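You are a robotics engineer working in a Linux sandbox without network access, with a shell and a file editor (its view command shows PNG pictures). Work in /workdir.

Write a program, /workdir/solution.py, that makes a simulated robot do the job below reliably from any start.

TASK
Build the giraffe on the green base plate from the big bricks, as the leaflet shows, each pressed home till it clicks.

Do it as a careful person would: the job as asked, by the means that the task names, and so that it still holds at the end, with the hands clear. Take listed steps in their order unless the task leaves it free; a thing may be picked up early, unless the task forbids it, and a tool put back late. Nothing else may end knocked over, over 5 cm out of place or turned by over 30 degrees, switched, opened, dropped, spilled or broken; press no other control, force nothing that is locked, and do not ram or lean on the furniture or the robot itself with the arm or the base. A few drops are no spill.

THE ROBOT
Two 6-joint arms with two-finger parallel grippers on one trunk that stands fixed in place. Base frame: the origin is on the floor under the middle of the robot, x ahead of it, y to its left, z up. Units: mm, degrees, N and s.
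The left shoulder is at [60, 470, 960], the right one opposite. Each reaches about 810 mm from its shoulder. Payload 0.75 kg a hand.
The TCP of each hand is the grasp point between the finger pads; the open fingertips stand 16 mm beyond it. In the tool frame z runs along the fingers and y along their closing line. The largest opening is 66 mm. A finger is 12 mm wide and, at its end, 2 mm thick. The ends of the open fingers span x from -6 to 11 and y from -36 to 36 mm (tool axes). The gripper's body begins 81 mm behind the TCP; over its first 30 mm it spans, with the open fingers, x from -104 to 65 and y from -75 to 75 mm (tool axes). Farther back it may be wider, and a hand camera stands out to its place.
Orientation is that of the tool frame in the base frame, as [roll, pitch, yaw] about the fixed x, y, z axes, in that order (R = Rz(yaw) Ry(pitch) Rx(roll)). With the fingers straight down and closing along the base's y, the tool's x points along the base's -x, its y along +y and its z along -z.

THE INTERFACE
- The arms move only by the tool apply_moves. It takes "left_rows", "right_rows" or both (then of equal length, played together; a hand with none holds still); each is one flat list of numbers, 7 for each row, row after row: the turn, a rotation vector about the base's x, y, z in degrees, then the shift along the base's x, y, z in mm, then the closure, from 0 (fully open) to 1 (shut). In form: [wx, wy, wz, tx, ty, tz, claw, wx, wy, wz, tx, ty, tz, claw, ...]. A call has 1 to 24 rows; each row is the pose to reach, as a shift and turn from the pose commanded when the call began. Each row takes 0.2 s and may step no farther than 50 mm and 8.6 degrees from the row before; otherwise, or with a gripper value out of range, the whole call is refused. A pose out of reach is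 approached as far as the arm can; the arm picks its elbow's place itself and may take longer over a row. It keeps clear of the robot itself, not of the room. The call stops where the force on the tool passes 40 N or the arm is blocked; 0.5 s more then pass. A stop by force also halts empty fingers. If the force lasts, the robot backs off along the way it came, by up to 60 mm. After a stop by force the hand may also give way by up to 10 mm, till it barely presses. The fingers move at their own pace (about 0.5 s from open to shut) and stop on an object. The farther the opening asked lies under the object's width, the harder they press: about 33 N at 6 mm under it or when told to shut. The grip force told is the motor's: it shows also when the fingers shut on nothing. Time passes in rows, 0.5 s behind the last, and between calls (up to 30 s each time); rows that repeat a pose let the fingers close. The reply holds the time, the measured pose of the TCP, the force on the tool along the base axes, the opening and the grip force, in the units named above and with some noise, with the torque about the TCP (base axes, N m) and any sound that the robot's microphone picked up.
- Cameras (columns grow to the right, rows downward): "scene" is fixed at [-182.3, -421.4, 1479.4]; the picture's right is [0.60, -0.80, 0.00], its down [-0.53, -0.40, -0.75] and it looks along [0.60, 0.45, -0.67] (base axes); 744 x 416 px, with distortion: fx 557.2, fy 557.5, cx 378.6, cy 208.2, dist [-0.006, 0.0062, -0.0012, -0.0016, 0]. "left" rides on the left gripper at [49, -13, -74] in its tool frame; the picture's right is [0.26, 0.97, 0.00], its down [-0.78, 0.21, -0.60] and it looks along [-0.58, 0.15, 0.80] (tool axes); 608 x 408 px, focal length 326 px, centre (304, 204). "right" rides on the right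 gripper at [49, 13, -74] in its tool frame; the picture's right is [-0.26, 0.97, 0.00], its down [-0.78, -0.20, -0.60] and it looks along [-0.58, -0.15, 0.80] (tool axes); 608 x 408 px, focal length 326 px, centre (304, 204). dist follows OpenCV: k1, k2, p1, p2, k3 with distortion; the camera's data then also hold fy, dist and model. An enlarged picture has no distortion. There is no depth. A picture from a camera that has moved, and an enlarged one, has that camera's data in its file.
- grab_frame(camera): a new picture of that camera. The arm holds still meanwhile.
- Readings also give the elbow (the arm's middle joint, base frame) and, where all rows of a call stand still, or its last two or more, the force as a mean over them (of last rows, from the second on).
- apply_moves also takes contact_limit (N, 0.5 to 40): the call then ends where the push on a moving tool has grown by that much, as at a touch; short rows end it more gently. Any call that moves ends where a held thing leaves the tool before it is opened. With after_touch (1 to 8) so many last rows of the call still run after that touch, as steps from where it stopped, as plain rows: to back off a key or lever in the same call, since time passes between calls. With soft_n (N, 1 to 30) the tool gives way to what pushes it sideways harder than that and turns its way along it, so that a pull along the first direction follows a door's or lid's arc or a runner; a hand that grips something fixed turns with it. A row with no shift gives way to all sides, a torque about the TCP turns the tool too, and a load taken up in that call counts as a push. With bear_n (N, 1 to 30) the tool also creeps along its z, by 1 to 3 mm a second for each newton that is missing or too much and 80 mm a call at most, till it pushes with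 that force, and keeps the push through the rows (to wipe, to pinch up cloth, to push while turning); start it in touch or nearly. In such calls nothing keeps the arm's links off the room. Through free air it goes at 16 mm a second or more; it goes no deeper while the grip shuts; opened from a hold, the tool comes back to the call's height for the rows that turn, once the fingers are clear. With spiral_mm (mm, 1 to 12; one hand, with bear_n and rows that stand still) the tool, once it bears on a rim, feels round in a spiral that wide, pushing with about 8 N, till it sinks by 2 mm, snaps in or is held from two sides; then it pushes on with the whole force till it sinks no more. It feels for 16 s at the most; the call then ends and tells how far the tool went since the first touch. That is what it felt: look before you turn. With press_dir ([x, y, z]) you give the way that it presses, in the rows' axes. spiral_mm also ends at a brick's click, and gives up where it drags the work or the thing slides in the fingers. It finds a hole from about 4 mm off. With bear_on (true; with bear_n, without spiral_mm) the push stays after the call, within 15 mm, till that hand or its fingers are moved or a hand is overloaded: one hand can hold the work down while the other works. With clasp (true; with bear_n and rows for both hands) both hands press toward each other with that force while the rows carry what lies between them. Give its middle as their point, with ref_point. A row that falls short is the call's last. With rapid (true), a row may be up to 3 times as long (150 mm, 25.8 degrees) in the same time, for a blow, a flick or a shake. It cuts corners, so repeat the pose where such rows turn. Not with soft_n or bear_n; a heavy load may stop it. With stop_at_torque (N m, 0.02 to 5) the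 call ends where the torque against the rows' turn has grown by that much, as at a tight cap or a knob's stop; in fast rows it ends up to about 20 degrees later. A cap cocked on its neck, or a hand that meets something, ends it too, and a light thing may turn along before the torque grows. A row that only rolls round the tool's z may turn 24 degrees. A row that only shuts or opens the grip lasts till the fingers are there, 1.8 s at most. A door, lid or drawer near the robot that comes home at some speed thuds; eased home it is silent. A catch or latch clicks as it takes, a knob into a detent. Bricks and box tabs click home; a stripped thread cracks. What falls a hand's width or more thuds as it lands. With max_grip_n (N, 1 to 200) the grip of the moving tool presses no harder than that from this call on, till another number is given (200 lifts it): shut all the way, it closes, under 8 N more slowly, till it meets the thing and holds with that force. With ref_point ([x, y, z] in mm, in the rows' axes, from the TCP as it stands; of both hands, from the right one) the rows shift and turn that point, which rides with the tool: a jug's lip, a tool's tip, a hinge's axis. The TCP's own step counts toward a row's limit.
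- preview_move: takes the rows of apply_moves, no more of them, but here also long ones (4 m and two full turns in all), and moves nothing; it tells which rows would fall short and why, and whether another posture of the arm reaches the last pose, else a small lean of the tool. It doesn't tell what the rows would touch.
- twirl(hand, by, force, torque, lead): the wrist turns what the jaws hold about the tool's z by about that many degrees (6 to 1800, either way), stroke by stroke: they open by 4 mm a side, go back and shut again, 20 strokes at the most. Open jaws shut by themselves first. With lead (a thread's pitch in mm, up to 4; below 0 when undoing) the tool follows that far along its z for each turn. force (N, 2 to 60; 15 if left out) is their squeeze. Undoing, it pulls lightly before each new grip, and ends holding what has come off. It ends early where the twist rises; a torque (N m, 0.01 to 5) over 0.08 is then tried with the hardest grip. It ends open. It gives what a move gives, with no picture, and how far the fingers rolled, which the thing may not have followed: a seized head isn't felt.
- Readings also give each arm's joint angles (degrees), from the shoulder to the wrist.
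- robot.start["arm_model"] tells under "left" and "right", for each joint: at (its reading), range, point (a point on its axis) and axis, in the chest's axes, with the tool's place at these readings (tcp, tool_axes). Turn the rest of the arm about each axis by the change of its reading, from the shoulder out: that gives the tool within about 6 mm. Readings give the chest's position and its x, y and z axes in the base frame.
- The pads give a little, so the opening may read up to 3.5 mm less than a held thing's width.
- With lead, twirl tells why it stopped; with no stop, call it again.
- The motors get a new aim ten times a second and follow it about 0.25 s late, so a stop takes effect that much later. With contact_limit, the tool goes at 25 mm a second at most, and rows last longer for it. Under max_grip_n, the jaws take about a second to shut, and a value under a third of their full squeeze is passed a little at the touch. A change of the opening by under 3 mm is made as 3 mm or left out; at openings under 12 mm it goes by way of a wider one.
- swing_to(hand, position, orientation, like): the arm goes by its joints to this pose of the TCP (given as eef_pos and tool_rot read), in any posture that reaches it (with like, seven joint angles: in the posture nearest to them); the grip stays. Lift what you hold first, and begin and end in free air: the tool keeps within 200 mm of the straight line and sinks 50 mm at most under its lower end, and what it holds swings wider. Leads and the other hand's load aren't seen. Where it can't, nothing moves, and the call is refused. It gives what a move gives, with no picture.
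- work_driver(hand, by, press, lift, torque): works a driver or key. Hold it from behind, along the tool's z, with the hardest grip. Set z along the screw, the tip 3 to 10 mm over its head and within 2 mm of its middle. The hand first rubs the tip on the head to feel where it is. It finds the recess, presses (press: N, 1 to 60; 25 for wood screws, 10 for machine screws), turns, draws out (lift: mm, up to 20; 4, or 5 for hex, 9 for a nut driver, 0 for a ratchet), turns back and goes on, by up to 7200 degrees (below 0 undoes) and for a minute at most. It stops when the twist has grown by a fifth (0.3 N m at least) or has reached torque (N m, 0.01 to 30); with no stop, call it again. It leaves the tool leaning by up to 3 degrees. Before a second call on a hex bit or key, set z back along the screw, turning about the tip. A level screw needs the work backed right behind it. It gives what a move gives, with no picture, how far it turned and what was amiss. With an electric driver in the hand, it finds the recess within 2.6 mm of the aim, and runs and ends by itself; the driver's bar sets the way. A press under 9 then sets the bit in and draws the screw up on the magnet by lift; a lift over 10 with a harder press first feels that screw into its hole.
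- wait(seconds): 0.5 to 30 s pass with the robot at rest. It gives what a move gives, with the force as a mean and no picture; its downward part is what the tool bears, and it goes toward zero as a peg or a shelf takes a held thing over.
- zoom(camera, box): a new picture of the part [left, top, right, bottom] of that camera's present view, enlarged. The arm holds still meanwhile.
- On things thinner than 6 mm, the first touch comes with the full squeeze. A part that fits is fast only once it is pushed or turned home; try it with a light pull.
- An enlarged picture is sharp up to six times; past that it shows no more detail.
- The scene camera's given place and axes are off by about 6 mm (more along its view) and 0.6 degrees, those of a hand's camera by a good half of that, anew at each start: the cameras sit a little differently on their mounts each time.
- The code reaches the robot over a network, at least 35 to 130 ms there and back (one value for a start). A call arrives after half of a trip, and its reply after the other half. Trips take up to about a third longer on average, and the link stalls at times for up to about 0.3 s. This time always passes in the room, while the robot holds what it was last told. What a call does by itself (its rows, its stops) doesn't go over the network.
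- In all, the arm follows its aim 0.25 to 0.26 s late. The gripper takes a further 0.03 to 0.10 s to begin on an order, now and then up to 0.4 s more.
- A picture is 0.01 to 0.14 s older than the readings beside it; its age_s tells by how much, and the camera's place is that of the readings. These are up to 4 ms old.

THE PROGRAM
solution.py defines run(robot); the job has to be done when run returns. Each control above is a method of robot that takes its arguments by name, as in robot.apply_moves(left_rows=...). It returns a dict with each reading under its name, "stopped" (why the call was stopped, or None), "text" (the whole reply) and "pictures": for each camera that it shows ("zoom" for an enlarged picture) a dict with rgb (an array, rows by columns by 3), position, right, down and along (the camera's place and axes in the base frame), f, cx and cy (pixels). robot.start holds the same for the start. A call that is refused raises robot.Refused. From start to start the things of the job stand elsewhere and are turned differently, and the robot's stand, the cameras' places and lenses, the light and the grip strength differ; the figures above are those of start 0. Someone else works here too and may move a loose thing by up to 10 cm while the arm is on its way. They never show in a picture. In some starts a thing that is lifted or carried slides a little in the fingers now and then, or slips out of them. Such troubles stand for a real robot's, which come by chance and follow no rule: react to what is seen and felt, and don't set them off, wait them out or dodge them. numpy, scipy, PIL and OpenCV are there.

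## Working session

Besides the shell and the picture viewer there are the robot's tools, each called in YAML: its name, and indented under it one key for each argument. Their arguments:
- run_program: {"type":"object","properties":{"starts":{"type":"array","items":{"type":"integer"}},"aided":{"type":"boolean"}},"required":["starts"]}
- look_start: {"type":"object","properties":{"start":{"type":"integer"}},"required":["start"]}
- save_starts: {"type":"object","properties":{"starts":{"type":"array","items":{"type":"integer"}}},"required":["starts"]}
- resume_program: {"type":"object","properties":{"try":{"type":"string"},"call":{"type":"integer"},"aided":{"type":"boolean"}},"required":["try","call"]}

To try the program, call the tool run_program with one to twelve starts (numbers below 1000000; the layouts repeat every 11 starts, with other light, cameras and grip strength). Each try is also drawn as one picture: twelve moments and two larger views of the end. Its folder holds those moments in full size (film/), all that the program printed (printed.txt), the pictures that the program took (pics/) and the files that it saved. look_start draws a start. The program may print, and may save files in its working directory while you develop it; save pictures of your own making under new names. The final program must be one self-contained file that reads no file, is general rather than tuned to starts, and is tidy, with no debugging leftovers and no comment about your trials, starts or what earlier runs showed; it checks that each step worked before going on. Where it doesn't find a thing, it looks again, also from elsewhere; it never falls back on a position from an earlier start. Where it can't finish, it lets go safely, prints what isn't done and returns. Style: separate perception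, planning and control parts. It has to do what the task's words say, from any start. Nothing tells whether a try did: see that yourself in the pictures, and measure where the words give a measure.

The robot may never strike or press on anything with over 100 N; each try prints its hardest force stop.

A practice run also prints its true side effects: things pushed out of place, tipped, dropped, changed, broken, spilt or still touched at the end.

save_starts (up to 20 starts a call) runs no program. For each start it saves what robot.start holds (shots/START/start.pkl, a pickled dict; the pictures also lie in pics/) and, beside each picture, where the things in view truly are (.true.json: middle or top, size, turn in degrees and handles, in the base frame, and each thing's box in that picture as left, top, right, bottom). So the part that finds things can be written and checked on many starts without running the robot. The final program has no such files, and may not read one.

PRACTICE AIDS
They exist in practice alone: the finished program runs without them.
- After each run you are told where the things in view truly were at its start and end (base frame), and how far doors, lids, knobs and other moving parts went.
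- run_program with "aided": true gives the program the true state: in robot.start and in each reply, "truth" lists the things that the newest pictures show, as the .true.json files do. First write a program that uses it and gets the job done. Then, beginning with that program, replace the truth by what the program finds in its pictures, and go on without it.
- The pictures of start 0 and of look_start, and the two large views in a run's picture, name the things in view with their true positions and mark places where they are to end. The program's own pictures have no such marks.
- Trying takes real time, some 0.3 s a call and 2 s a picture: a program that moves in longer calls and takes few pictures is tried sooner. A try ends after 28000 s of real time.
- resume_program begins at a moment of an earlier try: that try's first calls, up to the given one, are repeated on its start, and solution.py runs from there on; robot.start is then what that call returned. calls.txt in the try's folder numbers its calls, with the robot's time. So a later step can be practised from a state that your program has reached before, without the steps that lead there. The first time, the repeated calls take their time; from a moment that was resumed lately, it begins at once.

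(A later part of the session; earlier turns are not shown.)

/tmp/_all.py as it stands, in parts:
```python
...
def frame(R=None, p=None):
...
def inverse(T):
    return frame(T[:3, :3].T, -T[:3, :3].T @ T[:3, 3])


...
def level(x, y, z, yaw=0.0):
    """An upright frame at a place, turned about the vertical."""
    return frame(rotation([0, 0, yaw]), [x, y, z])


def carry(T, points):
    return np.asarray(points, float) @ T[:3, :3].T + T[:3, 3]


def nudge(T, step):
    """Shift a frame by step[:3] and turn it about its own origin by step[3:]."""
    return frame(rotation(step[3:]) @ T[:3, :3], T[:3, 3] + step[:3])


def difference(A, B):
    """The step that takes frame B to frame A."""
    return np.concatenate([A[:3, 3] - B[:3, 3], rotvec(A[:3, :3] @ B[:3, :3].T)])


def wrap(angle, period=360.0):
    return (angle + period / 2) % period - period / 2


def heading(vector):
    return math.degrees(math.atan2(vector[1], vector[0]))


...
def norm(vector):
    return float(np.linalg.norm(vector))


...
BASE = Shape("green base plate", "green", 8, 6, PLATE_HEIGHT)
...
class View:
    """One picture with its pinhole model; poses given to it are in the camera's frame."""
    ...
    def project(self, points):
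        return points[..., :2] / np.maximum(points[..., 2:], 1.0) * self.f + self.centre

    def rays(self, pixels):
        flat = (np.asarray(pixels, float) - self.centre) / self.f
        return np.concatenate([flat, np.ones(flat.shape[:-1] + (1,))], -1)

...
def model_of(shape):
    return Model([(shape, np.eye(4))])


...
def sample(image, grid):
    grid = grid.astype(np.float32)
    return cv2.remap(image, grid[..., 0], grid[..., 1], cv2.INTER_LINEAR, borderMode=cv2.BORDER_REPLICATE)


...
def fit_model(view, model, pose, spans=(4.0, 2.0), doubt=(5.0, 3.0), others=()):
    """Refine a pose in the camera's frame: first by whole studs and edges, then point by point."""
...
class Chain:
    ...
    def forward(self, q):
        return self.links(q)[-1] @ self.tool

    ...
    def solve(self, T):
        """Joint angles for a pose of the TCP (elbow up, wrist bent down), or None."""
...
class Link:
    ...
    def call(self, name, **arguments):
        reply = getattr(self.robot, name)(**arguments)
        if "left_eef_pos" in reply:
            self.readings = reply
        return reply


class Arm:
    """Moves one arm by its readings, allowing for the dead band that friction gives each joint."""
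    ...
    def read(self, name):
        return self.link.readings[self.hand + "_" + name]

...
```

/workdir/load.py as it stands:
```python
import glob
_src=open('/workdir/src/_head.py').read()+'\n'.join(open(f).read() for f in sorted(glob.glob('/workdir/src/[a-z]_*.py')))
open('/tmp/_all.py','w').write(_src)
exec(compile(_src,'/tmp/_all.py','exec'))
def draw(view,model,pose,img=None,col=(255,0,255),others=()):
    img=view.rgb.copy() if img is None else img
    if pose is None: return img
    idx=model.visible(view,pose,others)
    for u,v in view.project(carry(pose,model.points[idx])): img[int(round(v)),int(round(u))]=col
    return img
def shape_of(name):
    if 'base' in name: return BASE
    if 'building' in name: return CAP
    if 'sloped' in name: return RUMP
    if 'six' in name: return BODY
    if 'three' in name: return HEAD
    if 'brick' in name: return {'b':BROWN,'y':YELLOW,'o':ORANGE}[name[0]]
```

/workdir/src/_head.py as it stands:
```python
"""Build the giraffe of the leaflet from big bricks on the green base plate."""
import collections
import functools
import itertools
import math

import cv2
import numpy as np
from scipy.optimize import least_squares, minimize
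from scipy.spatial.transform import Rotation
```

View /tmp/m.png

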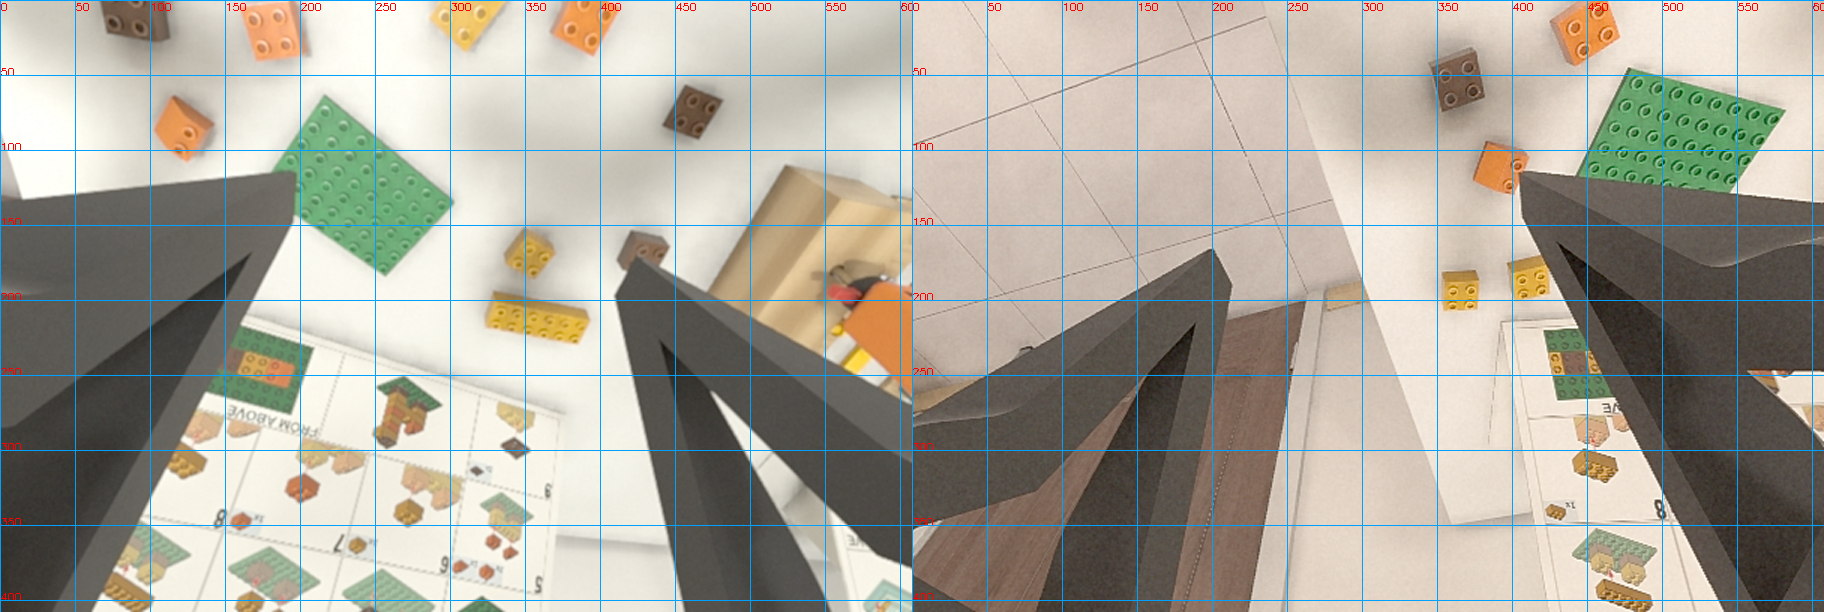

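```bash
cd /workdir; cat > t6.py <<'E'
from load import *
import pickle
data=[]
def tool(st,cam): return frame(Rotation.from_euler('xyz',st[cam+'_tool_rot'],degrees=True).as_matrix(),st[cam+'_eef_pos'])
for s in range(20):
    st=pickle.load(open(f'shots/{s}/start.pkl','rb'))
    for cam in('left','right'):
        v=View(st['pictures'][cam]); X=inverse(tool(st,cam))@v.told
        data.append((v,X,st[cam+'_finger_gap'],cam,s))
print(np.array([d[1][:3,3]*[1,np.sign(d[1][1,3]),1] for d in data]).std(0), np.array([d[2] for d in data]).round(1)[:8])
def lines(p,gap):
    x0,x1,s0,s1,sy,th=p; out=[]
    for sd in(-1,1):
        y=gap/2
        out+=[(np.array([x0+1.5,sd*y,16]),np.array([x1-1.5,sd*y,16]),6),
              (np.array([x0-s0*3,sd*y,13]),np.array([x0-s0*30,sd*y,-14]),14),
              (np.array([x1+s1*3,sd*(y+th+sy*3),13]),np.array([x1+s1*26,sd*(y+th+sy*26),-10]),14)]
    return out
def pts(p,gap):
    P=[];T=[]
    for a,b,n in lines(p,gap):
        for t in np.linspace(0,1,n): P.append(a+t*(b-a)); T.append((b-a)/norm(b-a))
    return np.array(P),np.array(T)
def proj(d,p,o):
    v,X,gap=d[:3]; P,T=pts(p,gap); C=inverse(nudge(X,np.r_[o,0,0,0]))
    uv=v.project(carry(C,P)); t=v.project(carry(C,P+.1*T))-uv; t/=np.linalg.norm(t,axis=1)[:,None]
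    return uv,t[:,::-1]*[-1,1]
p=np.array([-4,6,0.3,0.35,0.35,2.]); O=np.zeros((40,3))
from scipy.optimize import least_squares
from scipy.sparse import lil_matrix
for rng in(30,20,10,5,3,3):
    obs=[]
    for d,o in zip(data,O):
        uv,n=proj(d,p,o); img=np.log(cv2.GaussianBlur(d[0].rgb.astype(np.float32),(0,0),1.0).max(2)+(40 if rng>4 else 400))
        st=np.arange(-rng-1,rng+2); pr=sample(img,uv[:,None]+st[None,:,None]*n[:,None]); g=np.abs(pr[:,2:]-pr[:,:-2]); j=g[:,1:-1].argmax(1)+1; r=np.arange(len(j))
        off=st[1:-1][j]+0.5*(g[r,j-1]-g[r,j+1])/np.minimum(g[r,j-1]-2*g[r,j]+g[r,j+1],-1e-6); off=np.clip(off,-rng,rng)
        obs.append((uv+off[:,None]*n,n))
    def res(x):
        out=[]
        for i,d in enumerate(data):
            uv,_=proj(d,x[:6],x[6+3*i:9+3*i]); out.append(((uv-obs[i][0])*obs[i][1]).sum(1))
        return np.concatenate(out+[x[6:]/6,[(x[5]-2)*2]])
    m=len(obs[0][0]); S=lil_matrix((40*m+121,126)); S[:40*m,:6]=1; S[-1,5]=1
    for i in range(40): S[i*m:(i+1)*m,6+3*i:9+3*i]=1
    for i in range(120): S[40*m+i,6+i]=1
    r=least_squares(res,np.r_[p,O.ravel()],jac_sparsity=S,loss='cauchy',f_scale=max(0.5,rng/5),max_nfev=25); p=r.x[:6]; O=r.x[6:].reshape(-1,3)
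    print(rng,p.round(3),np.median(np.abs(r.fun[:40*m])).round(2),O.mean(0).round(2),O.std(0).round(2))
print(np.median(np.abs(r.fun[:40*m]).reshape(40,m),1).round(2))
print(np.median(r.fun[:40*m].reshape(40,m)[::2],0).round(1))
print(O.round(1)[[2,3,4,5,8,9,18,19]])
E
python3 t6.py
```

```text
[0.39275675 0.33587325 0.44550949] [65.9 65.9 65.9 65.9 66.  66.  66.  66. ]
30 [-1.976  8.626  0.088  0.27   0.026  2.361] 3.63 [-0.11  0.13  0.01] [0.84 0.82 0.3 ]
20 [-1.977  8.471  0.106  0.291  0.091  2.271] 2.99 [-0.11  0.15  0.01] [0.91 0.88 0.32]
10 [-1.916  8.419  0.123  0.287  0.141  2.237] 2.66 [-0.11  0.17  0.01] [0.96 0.92 0.34]
5 [-1.866  8.39   0.125  0.276  0.185  2.212] 2.09 [-0.11  0.18  0.01] [0.99 0.94 0.35]
3 [-1.866  8.387  0.123  0.267  0.23   2.186] 1.6 [-0.11  0.19  0.01] [1.02 0.97 0.36]
3 [-1.852  8.402  0.125  0.262  0.246  2.173] 1.57 [-0.11  0.2   0.01] [1.04 0.99 0.37]
[2.26 2.55 1.72 2.14 1.89 0.38 0.9  1.41 2.06 0.92 1.66 1.89 1.46 2.23
 1.93 1.75 1.15 2.67 1.18 2.66 1.04 2.13 1.88 1.63 0.51 1.81 1.02 2.58
 1.78 1.95 1.12 1.96 2.43 1.78 0.97 0.49 0.95 0.78 1.63 2.14]
[-0.6 -0.  -1.3 -0.4 -1.1 -0.8  0.8  0.3  0.5  0.2 -0.  -0.2 -0.  -0.1
 -0.2 -0.3 -0.6 -0.6 -1.2 -1.1  0.1 -0.  -0.   0.1  0.6  0.1 -0.   0.1
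  0.3  0.  -0.1 -0.2 -0.2  0.2 -0.3  1.   0.4  0.8 -0.4 -0.2  1.1  1.1
  0.4  0.5  0.5 -0.3 -0.6 -0.5 -0.3 -1.1 -1.1 -1.5 -1.2 -1.7  0.4  0.3
  0.3  0.4  0.3  0.2  0.   0.1 -0.4 -0.7 -0.9 -1.2 -0.7 -1. ]
[[-0.8  1.6 -0.5]
 [-1.  -1.7 -0.6]
 [-0.9  0.9 -0.3]
 [-0.2 -0.8  0.2]
 [-1.  -1.3 -0.4]
 [ 0.7  1.   0.3]
 [ 0.6  0.7  0.5]
 [-1.5 -1.1 -0.5]]
```

```bash
cd /workdir; python3 - <<'E'
s=open('t6.py').read()
a=s.index("    m=len(obs[0][0])"); b=s.index("    print(rng,")
s=s[:a]+'''    m=len(obs[0][0]); x=np.r_[p,O.ravel()]; r0=res(x); J=np.zeros((len(r0),126))
    for k in range(6): e=np.zeros(126); e[k]=1e-3; J[:,k]=(res(x+e)-r0)/1e-3
    for k in range(3):
        e=np.zeros(126); e[6+k::3]=1e-3; dd=(res(x+e)-r0)/1e-3
        for i in range(40): J[i*m:(i+1)*m,6+3*i+k]=dd[i*m:(i+1)*m]; J[40*m+3*i+k,6+3*i+k]=1/6
    dx=np.zeros(126)
    for wd in np.geomspace(rng,max(.5,rng/8),8):
        w=1/(1+((r0+J@dx)/wd)**2)**2; w[40*m:]=1
        dx=-np.linalg.solve(J.T@(J*w[:,None]),J.T@(w*r0))
    x=x+dx; p=x[:6]; O=x[6:].reshape(-1,3)
    class r: fun=res(x)
'''+s[b:]
open('t6.py','w').write(s)
E
python3 t6.py
```

```text
[0.39275675 0.33587325 0.44550949] [65.9 65.9 65.9 65.9 66.  66.  66.  66. ]
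30 [-1.405  8.563  0.151  0.234  0.31   0.261] 1.12 [ 0.   -0.05 -0.16] [3.71 2.17 5.27]
20 [-2.173  7.992  0.159  0.217  0.386  1.115] 0.59 [ 0.   -0.13 -1.33] [4.14 2.09 7.47]
10 [-1.824  7.986  0.201  0.212  0.405  1.329] 0.38 [ 0.   -0.17 -1.15] [4.29 2.09 7.91]
5 [-1.721  8.041  0.211  0.211  0.408  1.441] 0.27 [ 0.   -0.17 -0.96] [4.25 2.09 7.84]
3 [-1.807  8.01   0.211  0.21   0.412  1.556] 0.23 [ 0.   -0.17 -1.13] [4.26 2.1  7.84]
3 [-1.817  8.002  0.212  0.21   0.412  1.592] 0.21 [ 0.   -0.17 -1.14] [4.26 2.1  7.84]
[0.28 0.51 0.18 0.15 0.4  0.11 0.21 0.77 0.1  0.31 0.19 0.23 0.17 0.13
 0.14 0.15 0.09 0.25 0.52 0.17 0.31 0.48 0.15 0.12 0.11 0.76 0.25 0.17
 0.25 0.75 0.16 0.28 0.08 0.24 0.28 0.22 0.16 0.3  0.19 0.15]
[-0.9 -1.5 -0.7 -1.5 -1.7 -0.9  0.8  0.5  0.2 -0.1 -0.5 -1.  -1.4 -1.7
 -1.8 -2.8 -2.2 -2.8 -2.5 -2.9 -0.1 -0.1 -0.  -0.   0.1  0.1  0.   0.1
  0.1  0.1  0.1  0.1  0.1  0.   0.   0.   0.   0.   0.1  0.2  0.   0.
  0.   0.   0.   0.   0.   0.   0.   0.   0.1  0.1  0.1  0.  -0.1 -0.
 -0.  -0.  -0.   0.   0.   0.   0.   0.   0.  -0.1  0.   0. ]
[[-2.8  3.6  1.1]
 [-1.6 -3.2 -4.3]
 [-5.2  3.1  0.3]
 [-1.4 -0.6  2.3]
 [-2.5 -2.2 -5.9]
 [-0.4  0.8  2.6]
 [-1.1  1.2  4.9]
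 [-3.7 -1.6 -0.2]]
```

```bash
cd /workdir; cat >> t6.py <<'E'
ims=[]
for i in (0,2,4,7,8,14,18,25,29):
    d=data[i]; im=(255*(d[0].rgb/255.)**0.6).astype(np.uint8); im=cv2.resize(im,None,fx=1.5,fy=1.5,interpolation=cv2.INTER_CUBIC)
    for u,v in proj(d,p,O[i])[0]: cv2.circle(im,(int((u+.5)*1.5),int((v+.5)*1.5)),1,(255,0,255),-1)
    im=im[100:450,150:760].copy(); cv2.putText(im,str(O[i].round(1)),(200,20),0,0.6,(255,0,0)); ims.append(im)
cv2.imwrite('/tmp/m.png',np.vstack([np.hstack(ims[i:i+3]) for i in(0,3,6)])[...,::-1])
E
python3 t6.py >/dev/null
```

```text
(no output)
```

View /tmp/m.png

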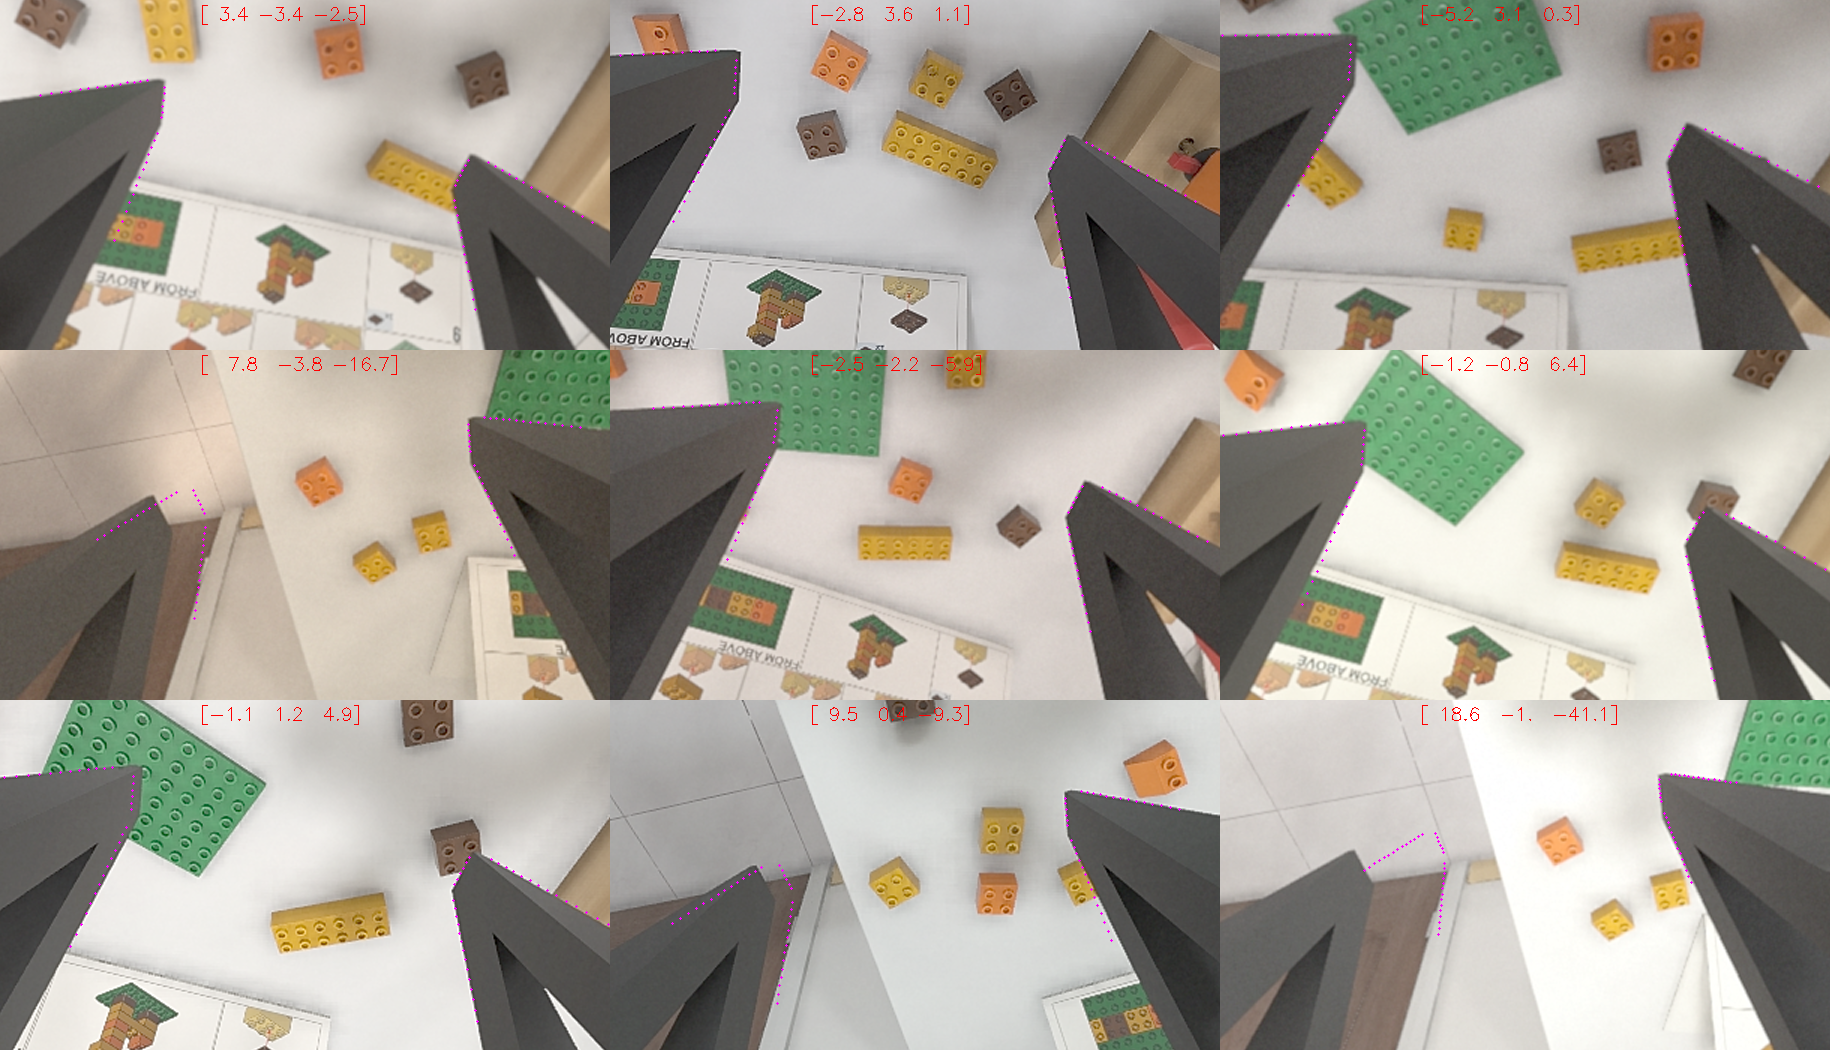

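```bash
cd /workdir; python3 - <<'E'
s=open('t6.py').read()
s=s.replace("for cam in('left','right'):\n        v=View","for cam in('left','left'):\n        v=View")
s=s.replace("x0,x1,s0,s1,sy,th=p; out=[]","x0,x1,s0,s1,sy,si=p; out=[]; th=1.8")
s=s.replace("np.array([x0-s0*3,sd*y,13]),np.array([x0-s0*30,sd*y,-14])","np.array([x0-s0*3,sd*(y+3*si),13]),np.array([x0-s0*30,sd*(y+30*si),-14])")
s=s.replace("p=np.array([-4,6,0.3,0.35,0.35,2.])","p=np.array([-4,6,0.2,0.2,0.4,0.05])").replace("[(x[5]-2)*2]","[x[5]*.01]").replace("for rng in(30,20,10,5,3,3)","for rng in(25,15,10,5,3,3,3)")
open('t6.py','w').write(s)
E
python3 t6.py
```

```text
[0.37718537 0.21867407 0.23728241] [65.9 65.9 65.9 65.9 66.  66.  66.  66. ]
25 [-0.863  9.125  0.337  0.194  0.454  0.09 ] 0.42 [ 0.   -0.23  0.35] [2.18 1.89 3.77]
15 [-0.811  8.918  0.35   0.199  0.448  0.094] 0.24 [ 0.   -0.29 -0.04] [2.15 1.88 3.63]
10 [-0.8    8.925  0.349  0.2    0.444  0.093] 0.21 [ 0.   -0.29 -0.04] [2.15 1.88 3.62]
5 [-0.802  8.956  0.35   0.199  0.442  0.094] 0.18 [ 0.   -0.29 -0.02] [2.15 1.88 3.6 ]
3 [-0.919  8.955  0.35   0.199  0.443  0.094] 0.17 [ 0.   -0.31 -0.21] [2.14 1.88 3.61]
3 [-0.932  8.953  0.35   0.198  0.445  0.094] 0.16 [ 0.   -0.31 -0.23] [2.15 1.88 3.61]
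3 [-0.932  8.954  0.35   0.198  0.445  0.094] 0.16 [ 0.   -0.31 -0.23] [2.15 1.88 3.61]
[0.21 0.21 0.23 0.23 0.29 0.29 0.13 0.13 0.12 0.12 0.28 0.28 0.17 0.17
 0.11 0.11 0.06 0.06 0.28 0.28 0.39 0.39 0.11 0.11 0.22 0.22 0.23 0.23
 0.18 0.18 0.14 0.14 0.08 0.08 0.4  0.4  0.11 0.11 0.15 0.15]
[-0.2 -0.1 -0.1 -0.1 -0.   0.2 -0.  -0.   0.  -0.  -0.   0.  -0.   0.
 -0.1  0.  -0.   0.   0.1 -0.  -0.2 -0.2 -0.1 -0.1 -0.  -0.1 -0.   0.
 -0.   0.   0.   0.1  0.  -0.  -0.  -0.1 -0.   0.  -0.  -0.  -0.  -0.
  0.   0.  -0.  -0.  -0.  -0.   0.   0.   0.   0.  -0.  -0.  -0.2 -0.2
 -0.1 -0.1 -0.1 -0.   0.  -0.  -0.  -0.1  0.1 -0.1  0.   0. ]
[[-1.4  3.2 -0.2]
 [-1.4  3.2 -0.2]
 [-3.8  2.6 -1.5]
 [-3.8  2.6 -1.5]
 [-1.2 -2.7 -7. ]
 [-1.2 -2.7 -7. ]
 [ 0.5  0.3  2.3]
 [ 0.5  0.3  2.3]]
```

```bash
cd /workdir; cat > t7.py <<'E'
from load import *
import pickle
for r in('005_start2','005_start9','007_start4'):
    log=pickle.load(open(f'runs/{r}/log.pkl','rb')); out=[]
    for n,kw,rep in log:
        if n in('grab_frame','zoom'):
            k,p=list(rep['pictures'].items())[0]; f=p['rgb'].astype(float)+4
            sat=(f.max(2)-f.min(2))/f.max(2); v=f.mean(2); tb=(sat<0.25)&(v>100)
            out.append((n[0],str(kw.get('tag'))[:12],np.median(f[tb],0).astype(int).tolist() if tb.sum()>50 else None,int(f.mean())))
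    print(r,len(out),out[::2])
print(p.keys())
E
python3 t7.py | cut -c1-1500; cat runs/005_start2/solution.py
```

```text
005_start2 40 [('g', 'plate', [166, 161, 158], 93), ('g', 'plate', [173, 168, 164], 101), ('g', 'plate', [168, 163, 160], 100), ('g', 'plate', [174, 169, 165], 97), ('g', 'plate', [178, 173, 170], 104), ('g', 'yellow two-b', [170, 164, 159], 105), ('g', 'yellow two-b', [158, 154, 150], 100), ('g', 'orange two-b', [158, 153, 150], 98), ('g', 'brown two-by', [170, 165, 161], 110), ('g', 'plate', [171, 161, 156], 96), ('g', 'plate', [158, 149, 144], 87), ('g', 'plate', [160, 151, 145], 87), ('g', 'plate', [157, 148, 143], 84), ('g', 'plate', [164, 154, 149], 90), ('g', 'brown two-by', [173, 163, 157], 100), ('g', 'yellow two-b', [167, 158, 152], 100), ('g', 'orange two-b', [152, 143, 137], 97), ('g', 'yellow two-b', [145, 136, 129], 94), ('g', 'orange two-b', [148, 137, 132], 96), ('g', 'yellow two-b', [151, 142, 137], 84)]
005_start9 42 [('g', 'plate', [219, 216, 210], 127), ('g', 'plate', [236, 232, 226], 140), ('g', 'plate', [220, 217, 212], 128), ('g', 'plate', [213, 210, 204], 121), ('g', 'plate', [233, 229, 222], 132), ('g', 'brown two-by', [236, 233, 228], 153), ('g', 'yellow two-b', [202, 199, 196], 139), ('g', 'yellow two-b', [223, 220, 214], 151), ('g', 'orange two-b', [204, 201, 198], 135), ('g', 'brown two-by', [218, 216, 211], 149), ('g', 'plate', [187, 185, 178], 102), ('g', 'plate', [173, 171, 164], 97), ('g', 'plate', [188, 187, 180], 112), ('g', 'plate', [188, 187, 180], 113), ('g', 'plate', [196, 195, 188], 116), ('g', 'brown two-by', [167, 166, 161], 104), ('g', 'yellow two-b', [150, 147, 141], 101), ('g', 'orange two-b', [164, 162, 157], 97), ('g', 'yellow two-b', [162, 160, 154], 104), ('g', 'orange two-b', [164, 163, 157], 107), ('g',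 'yellow two-b', [142, 140, 134], 91)]
007_start4 29 [('g', 'plate', [173, 162, 154], 91), ('g', 'plate', [193, 181, 172], 104), ('g', 'plate', [190, 177, 169], 101), ('g', 'plate', [180, 169, 161], 97), ('g', 'plate', [173, 162, 155], 92), ('g', 'plate', [185, 174, 166], 97), ('g', 'plate', [179, 168, 160], 94), ('g', 'plate', [179, 168, 160], 94), ('g', 'plate', [180, 169, 161], 95), ('g', 'plate', [178, 167, 159], 94), ('g', 'plate', [187, 175, 167], 99), ('g', 'plate', [183, 171, 163], 97), ('g', 'plate', [193, 179, 171], 83), ('g', 'press', [175, 163, 156], 70), ('g', 'press', [179, 167, 159], 71)]
dict_keys(['position', 'right', 'down', 'along', 'f', 'cx', 'cy', 'age_s', 'rgb'])
import sys; sys.path.insert(0,'/workdir')
from devlib import *
def run(robot):
    b=B(robot)
    T=robot.start['truth']
    pl=np.array(T[0]['centre'])
    for h,o in (('left','right'),('right','left')):
        sg=1 if h=='left' else -1
        b.to(o,[300,-sg*350,1020],down(0),n=1)
        for yaw in (0,40,80,-40,-80):
            for z,back in ((810,10),(880,40)):
                u=np.array([np.cos(np.radians(yaw)),np.sin(np.radians(yaw)),0])
                b.to(h,pl*[1,1,0]+[0,0,z]-u*back,down(yaw),n=1)
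                b.pic(h,'plate')
        for t in T[1:12]:
            c=np.array(t['centre'])
            if (c[1]>pl[1])!=(h=='left') or c[1]>300: continue
            yaw=(t['yaw']+45)%90-45
            b.to(h,[c[0],c[1],800],down(yaw),n=2)
            b.pic(h,t['name'])
            b.pic(h,t['name'],[190,0,418,153])
        b.rel(h,[0,0,150])
    b.save()
```

```bash
cd /workdir; cat > src/d_find.py <<'E'

# ---------------------------------------------------------------- perception: colours, outlines and fingers

TIP_DEPTH = 16.0
PAD_MIDDLE = 3.5

Blob = collections.namedtuple("Blob", "colour mask rim centre area whole")
Outline = collections.namedtuple("Outline", "pose overlap")


def colour_masks(view):
    """Pixels of each brick colour, judged against the white of the table."""
    image = cv2.GaussianBlur(view.rgb.astype(np.float32), (0, 0), 1.0) + 4
    value = image.max(2)
    pale = (image.min(2) > 0.75 * value) & (value >= np.percentile(value, 60)) & ~view.blocked
    white = np.median(image[pale], 0) if pale.sum() > 200 else np.full(3, 180.0)
    red, green, blue = np.moveaxis(image / white, 2, 0)
    depth = 1 - blue / red
    hue = (green - blue) / np.maximum(red - blue, 1e-3)
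    warm = (depth > 0.2) & (hue > 0.12) & (hue < 0.85) & (red > 0.1)
    brown = warm & (hue < 0.55) & (depth < 0.6) & (red < 0.62)
    masks = {"green": (green > 1.3 * red) & (green > 1.15 * blue) & (green > 0.1), "brown": brown,
             "orange": warm & (hue < 0.5) & (depth > 0.45) & ~brown,
             "yellow": warm & (hue >= 0.5) & (depth > 0.5) & ~brown}
    kernel = np.ones((3, 3), np.uint8)
    return {name: cv2.morphologyEx(cv2.morphologyEx((mask & ~view.blocked).astype(np.uint8), cv2.MORPH_CLOSE, kernel),
                                   cv2.MORPH_OPEN, kernel) for name, mask in masks.items()}


def find_blobs(view, smallest=120):
    """Patches of one colour; the rim holds the points of the outline where nothing hides the patch."""
    masks, blobs = colour_masks(view), []
    hidden = view.blocked.copy()
    hidden[[0, -1], :] = hidden[:, [0, -1]] = True
    for colour, mask in masks.items():
        covering = hidden | (colour == "green") * (masks["yellow"] | masks["orange"] | masks["brown"]).astype(bool)
        covering = cv2.dilate(covering.astype(np.uint8), np.ones((7, 7), np.uint8))
        for contour in cv2.findContours(mask, cv2.RETR_EXTERNAL, cv2.CHAIN_APPROX_NONE)[0]:
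            area = cv2.contourArea(contour)
            points = contour[:, 0]
            free = covering[points[:, 1], points[:, 0]] == 0
            if area < smallest or free.sum() < 20:
                continue
            filled = cv2.drawContours(np.zeros_like(mask), [contour], 0, 1, -1).astype(bool)
            rim = points[free][::max(1, free.sum() // 70)].astype(float)
            blobs.append(Blob(colour, filled, rim, np.argwhere(filled).mean(0)[::-1], area, free.mean() > 0.97))
    return blobs


def silhouette(view, points):
    return cv2.convexHull(view.project(points).astype(np.float32))[:, 0].astype(float)


def fill(view, polygon):
    corners = np.round(np.clip(polygon, -5000, 5000) * 8).astype(np.int32)
    return cv2.fillConvexPoly(np.zeros(view.blocked.shape, np.uint8), corners, 1, shift=3).astype(bool)


def outside(polygon, pixels):
    """How far each pixel lies outside a convex polygon (below zero inside)."""
    sides = np.roll(polygon, -1, 0) - polygon
    normals = sides[:, ::-1] * [1, -1] / (np.linalg.norm(sides, axis=1, keepdims=True) + 1e-9)
    return (pixels @ normals.T - (polygon * normals).sum(1)).max(1)


def ground_point(view, camera, pixel, height):
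    """Where the ray through a pixel meets a level plane, or None."""
    ray = camera[:3, :3] @ view.rays(pixel)
    return camera[:3, 3] + ray * (height - camera[2, 3]) / ray[2] if ray[2] < -0.2 else None


def fit_outline(view, camera, shape, blob, table, leeway, guesses=None):
    """The upright pose of a part whose silhouette best matches a blob; leeway is the doubt of its height."""
    middle = ground_point(view, camera, blob.centre, table + shape.height / 2)
    if middle is None:
        return Outline(None, 0.0)
    back, scale = inverse(camera), view.f / norm(middle - camera[:3, 3])
    if guesses is None:
        guesses = [(*middle[:2], yaw) for yaw in np.arange(0, min(shape.period, 360), 30.0)]

    def misses(x):
        polygon = silhouette(view, carry(back @ level(*x), shape.hull))
        return (outside(polygon, blob.rim) + 0.5) / scale

    best = Outline(None, 0.0)
    for x, y, yaw in guesses:
        first = state = np.array([x, y, table, yaw])
        prior = np.diag(1 / np.square([30.0, 30.0, leeway / 4, 60.0]))
        for width in np.geomspace(shape.radius / 2, 1.0, 8):
            now = misses(state)
            jacobian = np.array([misses(state + 0.3 * step) - now for step in np.eye(4)]).T / 0.3
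            trust = 1 / (1 + (now / width) ** 2)
            state = state - np.linalg.solve(jacobian.T @ (jacobian * trust[:, None]) + prior,
                                            jacobian.T @ (trust * now) + prior @ (state - first))
        drawn = fill(view, silhouette(view, carry(back @ level(*state), shape.hull))) & ~view.blocked
        overlap = (drawn & blob.mask).sum() / (drawn | blob.mask).sum()
        if overlap > best.overlap:
            best = Outline(level(*state), float(overlap))
    return best


def finger_edges(gap, length):
    """For each finger, the edges that outline its end in the tool's frame: tip, near side and far side."""
    for side in (-1, 1):
        near, far, back = (np.array([x, side * (gap / 2 + y), TIP_DEPTH]) for x, y in ((-0.9, 0), (9, 0), (9, 1.8)))
        yield [(near, far), (near, near + length * np.array([-0.35, side * 0.094, -1])),
               (back, back + length * np.array([0.2, side * 0.445, -1]))]


def finger_mask(view, mount, gap):
    """The part of a hand camera's picture that the fingers may cover."""
    mask = np.zeros_like(view.blocked)
    for _, near, far in finger_edges(gap, 30.0):
        ends = view.project(carry(inverse(mount), [*near, *far])).reshape(2, 2, 2)
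        mask |= fill(view, cv2.convexHull(np.vstack([ends[:, 0], ends[:, 0] + 8 * (ends[:, 1] - ends[:, 0])])
                                          .astype(np.float32))[:, 0])
    size = 2 * round(view.f / 80) + 1
    return cv2.dilate(mask.astype(np.uint8), np.ones((size, size), np.uint8)).astype(bool)


def find_mount(views, mount, gap):
    """The camera's true place on the hand, from where the open fingers stand in several pictures."""
    bright = np.max([view.rgb.max(2) for view in views], 0).astype(np.float32)
    bright = np.clip(bright, 0, np.percentile(bright, 60))
    points, inward = [], []
    for edges in finger_edges(gap, 28.0):
        middle = np.mean([edges[1][1], edges[2][1], *edges[0]], 0)
        for (start, end), count in zip(edges, (8, 12, 12)):
            points += [(start + t * (end - start), start + (t + 0.01) * (end - start), middle)
                       for t in np.linspace(0.15, 0.85, count)]
    here, ahead, middle = np.moveaxis(carry(inverse(mount), points), 1, 0)
    along = views[0].project(ahead) - views[0].project(here)
    inward = along[:, ::-1] * [-1, 1] / np.linalg.norm(along, axis=1, keepdims=True)
    inward *= np.sign(((views[0].project(middle) - views[0].project(here)) * inward).sum(1, keepdims=True))
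    best = np.zeros(3)
    for step, blur in ((2.0, 3.0), (0.5, 1.2), (0.12, 1.0)):
        image = cv2.GaussianBlur(bright, (0, 0), blur)
        shifts = best + step * np.array(list(itertools.product(range(-6, 7), repeat=3)))
        pixels = views[0].project(here[None] - (shifts @ mount[:3, :3])[:, None])
        best = shifts[np.argmax((sample(image, pixels - blur * inward) - sample(image, pixels + blur * inward)).mean(1))]
    return frame(mount[:3, :3], mount[:3, 3] + best)
E
cat > src/g_map.py <<'E'

# ---------------------------------------------------------------- perception: the map

JOINT_DOUBT = np.array([1.0, 1.0, 1.5, 3.0, 3.0, 4.0])
JOINT_DRIFT = np.array([0.04, 0.04, 0.05, 0.1, 0.1, 0.1])
MOUNT_DOUBT = np.array([0.7, 0.7, 1.0, 0.3, 0.3, 0.3])


class Map:
    """A Kalman filter over the table's height, the arms' reading errors and the places of the parts."""

    def __init__(self, chains, mounts, table):
        self.chains, self.mounts = chains, dict(mounts)
        self.mean, self.spread, self.slots = np.zeros(0), np.zeros((0, 0)), {}
        self.reset("table", [table], [6.0])
        for hand in chains:
            self.reset(hand, np.zeros(12), np.concatenate([JOINT_DOUBT, MOUNT_DOUBT]))

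    def reset(self, key, values, doubts):
        """Set some entries anew, free of all the others."""
        if key not in self.slots:
            self.slots[key] = len(self.mean) + np.arange(len(values))
            self.mean, self.spread = np.pad(self.mean, (0, len(values))), np.pad(self.spread, (0, len(values)))
        slot = self.slots[key]
        self.spread[slot, :] = self.spread[:, slot] = 0
        self.mean[slot], self.spread[slot, slot] = values, np.square(doubts)

    def loosen(self, key, doubts):
        slot = self.slots[key][:len(doubts)]
        self.spread[slot, slot] += np.square(doubts)

    def put(self, part, pose):
        self.reset(part, [pose[0, 3], pose[1, 3], heading(pose[:, 0])], [40.0, 40.0, 30.0])

    @property
    def table(self):
        return self.mean[0]

    def offsets(self, hand):
        """What has to be added to the joints' readings."""
        return self.mean[self.slots[hand][:6]]

    def mount(self, hand):
        return nudge(self.mounts[hand], self.mean[self.slots[hand][6:]])

    def camera(self, hand, joints):
        return self.chains[hand].forward(joints + self.offsets(hand)) @ self.mount(hand)

    def pose(self, part):
        x, y, yaw = self.mean[self.slots[part]]
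        return level(x, y, self.table, yaw)

    def observe(self, hand, joints, part, fit, symmetry):
        """Take in a part's pose as fitted in a hand camera's picture; returns how surprising it was."""
        slot = np.concatenate([self.slots["table"], self.slots[hand], self.slots[part]])

        def predict(x):
            camera = self.chains[hand].forward(joints + x[1:7]) @ nudge(self.mounts[hand], x[7:13])
            return inverse(camera) @ level(x[13], x[14], x[0], x[15])

        turn = heading((inverse(predict(self.mean[slot])) @ fit.pose)[:, 0])
        seen = fit.pose @ level(0, 0, 0, wrap(turn, symmetry) - turn)
        noise = 6 * np.linalg.inv(fit.information) + np.diag(np.repeat([0.4, 0.15], 3) ** 2)
        self.loosen(hand, JOINT_DRIFT)
        change = np.zeros(len(self.mean))
        for _ in range(2):
            x = (self.mean + change)[slot]
            expected = predict(x)
            jacobian = np.zeros((6, len(self.mean)))
            jacobian[:, slot] = np.array([difference(predict(x + 0.1 * e), expected) for e in np.eye(16)]).T / 0.1
            miss = difference(seen, expected) + jacobian @ change
            total = jacobian @ self.spread @ jacobian.T + noise
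            surprise = math.sqrt(miss @ np.linalg.solve(total, miss) / 6)
            total += noise * max(0.0, surprise ** 2 / 2 - 1)
            gain = np.linalg.solve(total, jacobian @ self.spread).T
            change = gain @ miss
        self.mean = self.mean + change
        self.spread = self.spread - gain @ total @ gain.T
        self.miss = miss
        return surprise
E
cat > t8.py <<'E'
from load import *
import pickle,sys,time
np.set_printoptions(linewidth=200,suppress=True)
def tool(st,cam): return frame(Rotation.from_euler('xyz',st[cam+'_tool_rot'],degrees=True).as_matrix(),st[cam+'_eef_pos'])
class L: pass
def shots(log):
    last=log[0][2]
    for n,kw,rep in log[1:]:
        if 'left_eef_pos' in rep: last=rep
        if n in('grab_frame','zoom'): yield kw['camera'],kw['tag'],n,last,View(list(rep['pictures'].values())[0])
for r in sys.argv[1:]:
    log=pickle.load(open(f'runs/{r}/log.pkl','rb')); st=log[0][2]
    lk=L(); lk.robot=L(); lk.robot.start=st; lk.readings=st
    arms={h:Arm(lk,h) for h in('left','right')}; S=list(shots(log)); mounts={}
    for h in arms:
        nom=frame((inverse(tool(st,h))@View(st['pictures'][h]).told)[:3,:3],[48.5,-13 if h=='left' else 13,-73.5])
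        vs=[v for c,t,n,rd,v in S if c==h and n=='grab_frame' and rd[h+'_finger_gap']>65]
        mounts[h]=find_mount(vs[:4],nom,66) if vs else nom
        if vs: print(h,(mounts[h]-nom)[:3,3].round(1),(find_mount(vs[4:8],nom,66)-nom)[:3,3].round(1))
    M=Map({h:a.chain for h,a in arms.items()},mounts,730); seen={}
    for h,tag,n,rd,v in S:
        lk.readings=rd; q=arms[h].joints; cam=M.camera(h,q); t0=time.time()
        v.blocked=finger_mask(v,M.mount(h),rd[h+'_finger_gap'])
        sh=BASE if tag in('plate','press') else shape_of(tag)
        bl=[b for b in find_blobs(v) if b.colour==sh.colour]
        if not bl: print('none',tag); continue
        b=max(bl,key=lambda b:b.area); o=fit_outline(v,cam,sh,b,M.table,8); t1=time.time()
        f=fit_model(v,model_of(sh),inverse(cam)@o.pose)
        if f.score<0.6: print('poor',tag,o.overlap,f.score); continue
        P=cam@f.pose; key=[k for k in seen if seen[k] is sh and norm((M.pose(k)-P)[:2,3])<30]
        if key: key=key[0]
        else: key=len(seen); seen[key]=sh; M.put(key,P)
        s=M.observe(h,q,key,f,sh.period); e=difference(M.camera(h,q)@f.pose,M.pose(key)); e[5]=wrap(e[5],90)
        extra=''
        if tag=='press': extra=f' tip height {carry(inverse(M.mount(h)@f.pose),[4,0,16])[2]:.1f} F {rd[h+"_ft_force"][2]}'
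        print(h[0],n[0],tag[:14],f'ov {o.overlap:.2f} sc {f.score:.2f} s {s:.1f}',np.r_[cam[:3,:3]@M.miss[:3],cam[:3,:3]@M.miss[3:]].round(1),f'{t1-t0:.2f}',extra)
    for h in arms: print(h,M.mean[M.slots[h]].round(1))
    print('table',M.table.round(1))
    for k,sh in seen.items():
        P=M.pose(k); t=min(st['truth'],key=lambda t:norm(np.array(t['centre'][:2])-P[:2,3])); print((P[:2,3]-t['centre'][:2]).round(1),round(wrap(heading(P[:,0])-t['yaw'],90),1),end='; ')
E
python3 t8.py 005_start2
```

```text
left [-3.6  2.7 -0.9] [-3.6  2.7 -0.8]
right [-0.4  0.   2.1] [-0.4  0.   2.1]
l g plate ov 0.99 sc 0.79 s 0.4 [ 0.   0.1 -1.1  1.6  2.2  0. ] 0.06 
l g plate ov 0.99 sc 0.73 s 0.6 [ 0.1 -0.4 -1.  -0.1  0.3 -0.1] 0.06 
l g plate ov 0.99 sc 0.80 s 0.4 [-1.  -1.  -0.3 -0.2  0.1 -0. ] 0.05 
l g plate ov 0.98 sc 0.76 s 0.4 [-0.3  0.1 -0.4 -0.2  0.1 -0. ] 0.05 
l g plate ov 0.99 sc 0.80 s 0.4 [ 0.5 -0.1  0.5 -0.2 -0.1 -0.1] 0.05 
l g plate ov 0.99 sc 0.76 s 0.7 [-0.4  0.1 -0.9 -0.3 -0.  -0. ] 0.05 
l g plate ov 0.99 sc 0.78 s 0.5 [ 0.8  0.   0.5  0.2 -0.4  0.1] 0.05 
l g plate ov 0.98 sc 0.70 s 0.4 [ 0.4 -0.  -0.   0.2  0.2 -0. ] 0.06 
l g plate ov 0.89 sc 0.76 s 0.5 [-0.2  0.5  0.3  0.2  0.1  0.2] 0.05 
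poor plate 0.7424021488871835 0.5053117822244308
l g yellow two-by- ov 0.92 sc 0.65 s 0.3 [ 0.  -0.  -0.8 -0.   0.4 -0. ] 0.04 
l z yellow two-by- ov 0.94 sc 0.90 s 0.5 [-0.   0.   1.  -0.1 -0.5 -0. ] 0.04 
l g yellow two-by- ov 0.89 sc 0.83 s 0.4 [ 0.   0.  -0.5  0.1 -0.2  0. ] 0.05 
poor yellow two-by-six brick 0.913535808023997 0.3979781005888451
l g orange two-by- ov 0.94 sc 0.82 s 0.7 [ 0.  -0.  -1.9 -0.1 -0.   0. ] 0.04 
l z orange two-by- ov 0.94 sc 0.90 s 0.3 [ 0.1  0.1 -0.2  0.1 -0.3  0. ] 0.04 
l g brown two-by-t ov 0.97 sc 0.82 s 0.4 [ 0.  -0.  -0.8  0.6 -0.7  0. ] 0.04 
l z brown two-by-t ov 0.96 sc 0.88 s 0.4 [-0.1 -0.1  0.4  0.4 -0.6 -0.1] 0.04 
r g plate ov 0.98 sc 0.85 s 0.8 [ -0.3  -2.2 -26.8  -5.8   1.3  -0.1] 0.06 
r g plate ov 0.99 sc 0.85 s 9.9 [-8.5 17.1 20.3  3.  -1.7  4.9] 0.06 
r g plate ov 0.99 sc 0.86 s 15.6 [ 4.7  9.2 39.   5.2 -3.2  0.3] 0.05 
r g plate ov 0.99 sc 0.86 s 6.4 [-3.9 -4.9 16.9  2.3 -1.5  0.3] 0.06 
r g plate ov 0.99 sc 0.86 s 4.8 [-2.2 -3.4 12.3  1.8 -1.2  0.2] 0.06 
r g plate ov 0.99 sc 0.85 s 3.5 [-1.1 -2.   8.2  1.3 -0.8 -0. ] 0.06 
r g plate ov 0.99 sc 0.85 s 2.3 [-0.7 -1.1  4.5  0.9 -0.6  0.2] 0.06 
r g plate ov 0.99 sc 0.84 s 1.2 [-0.4 -1.3  1.   0.4 -0.3  0.1] 0.06 
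r g plate ov 0.99 sc 0.84 s 0.6 [-0.3 -0.1  0.4  0.3 -0.2  0.1] 0.06 
r g plate ov 0.99 sc 0.85 s 0.4 [-0.2 -0.1  0.3  0.2 -0.1  0. ] 0.06 
r g brown two-by-t ov 0.91 sc 0.78 s 0.4 [-0.  -0.  -0.   0.5  0.2  0. ] 0.04 
r z brown two-by-t ov 0.93 sc 0.83 s 0.2 [-0.1  0.1 -0.1  0.2 -0.1 -0.1] 0.04 
r g yellow two-by- ov 0.79 sc 0.84 s 0.4 [-0.  -0.   0.8  0.7 -0.4  0. ] 0.04 
none yellow two-by-two brick
r g orange two-by- ov 0.96 sc 0.86 s 0.5 [ 0.   0.  -1.1  0.1  0.1  0. ] 0.06 
r z orange two-by- ov 0.99 sc 0.90 s 0.3 [-0.2 -0.2 -0.1 -0.2 -0.2  0.1] 0.06 
r g yellow two-by- ov 0.96 sc 0.88 s 2.3 [ 0.  -0.  -6.5 -0.8  0.3  0. ] 0.04 
r z yellow two-by- ov 0.98 sc 0.94 s 2.0 [ 4.2  2.8  0.3  0.3 -0.   0.3] 0.04 
r g orange two-by- ov 0.98 sc 0.86 s 1.9 [-0.  -0.   4.8  0.7 -0.7  0. ] 0.04 
r z orange two-by- ov 0.99 sc 0.89 s 2.1 [-3.7 -2.6  0.1 -0.2 -0.3  0.3] 0.04 
r g yellow two-by- ov 0.92 sc 0.85 s 1.3 [-0.  -0.  -4.  -0.1  0.1 -0. ] 0.05 
poor yellow two-by-three brick 0.7165883143049027 0.0
left [ 0.7  0.2 -1.4 -0.8 -1.  -0.8  0.3 -0.  -0.6  0.3 -0.2 -0. ]
right [-0.7 -1.1  0.4  1.4 -2.1  4.9 -0.1  0.1  0.6 -0.1  0.4  0. ]
table 734.1
[ 6.7 -4.5] 0.2; [ 21.  -32.8] -0.4; [ 6.1 -5.3] -0.2; [ 8.4 -5.8] -0.5; [ 9.6 -5.9] -0.5; [ 9.3 -5.1] 0.3; [ 4.1 -7.3] 0.5; [ 8.8 -2.9] 0.3; [ 6.1 -4.8] 0.1; [ 7.9 -2.6] -0.1; [ 7.6 -1.5] 0.4; [11.   1.1] -0.1; [9.  0.1] 0.1; 
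```

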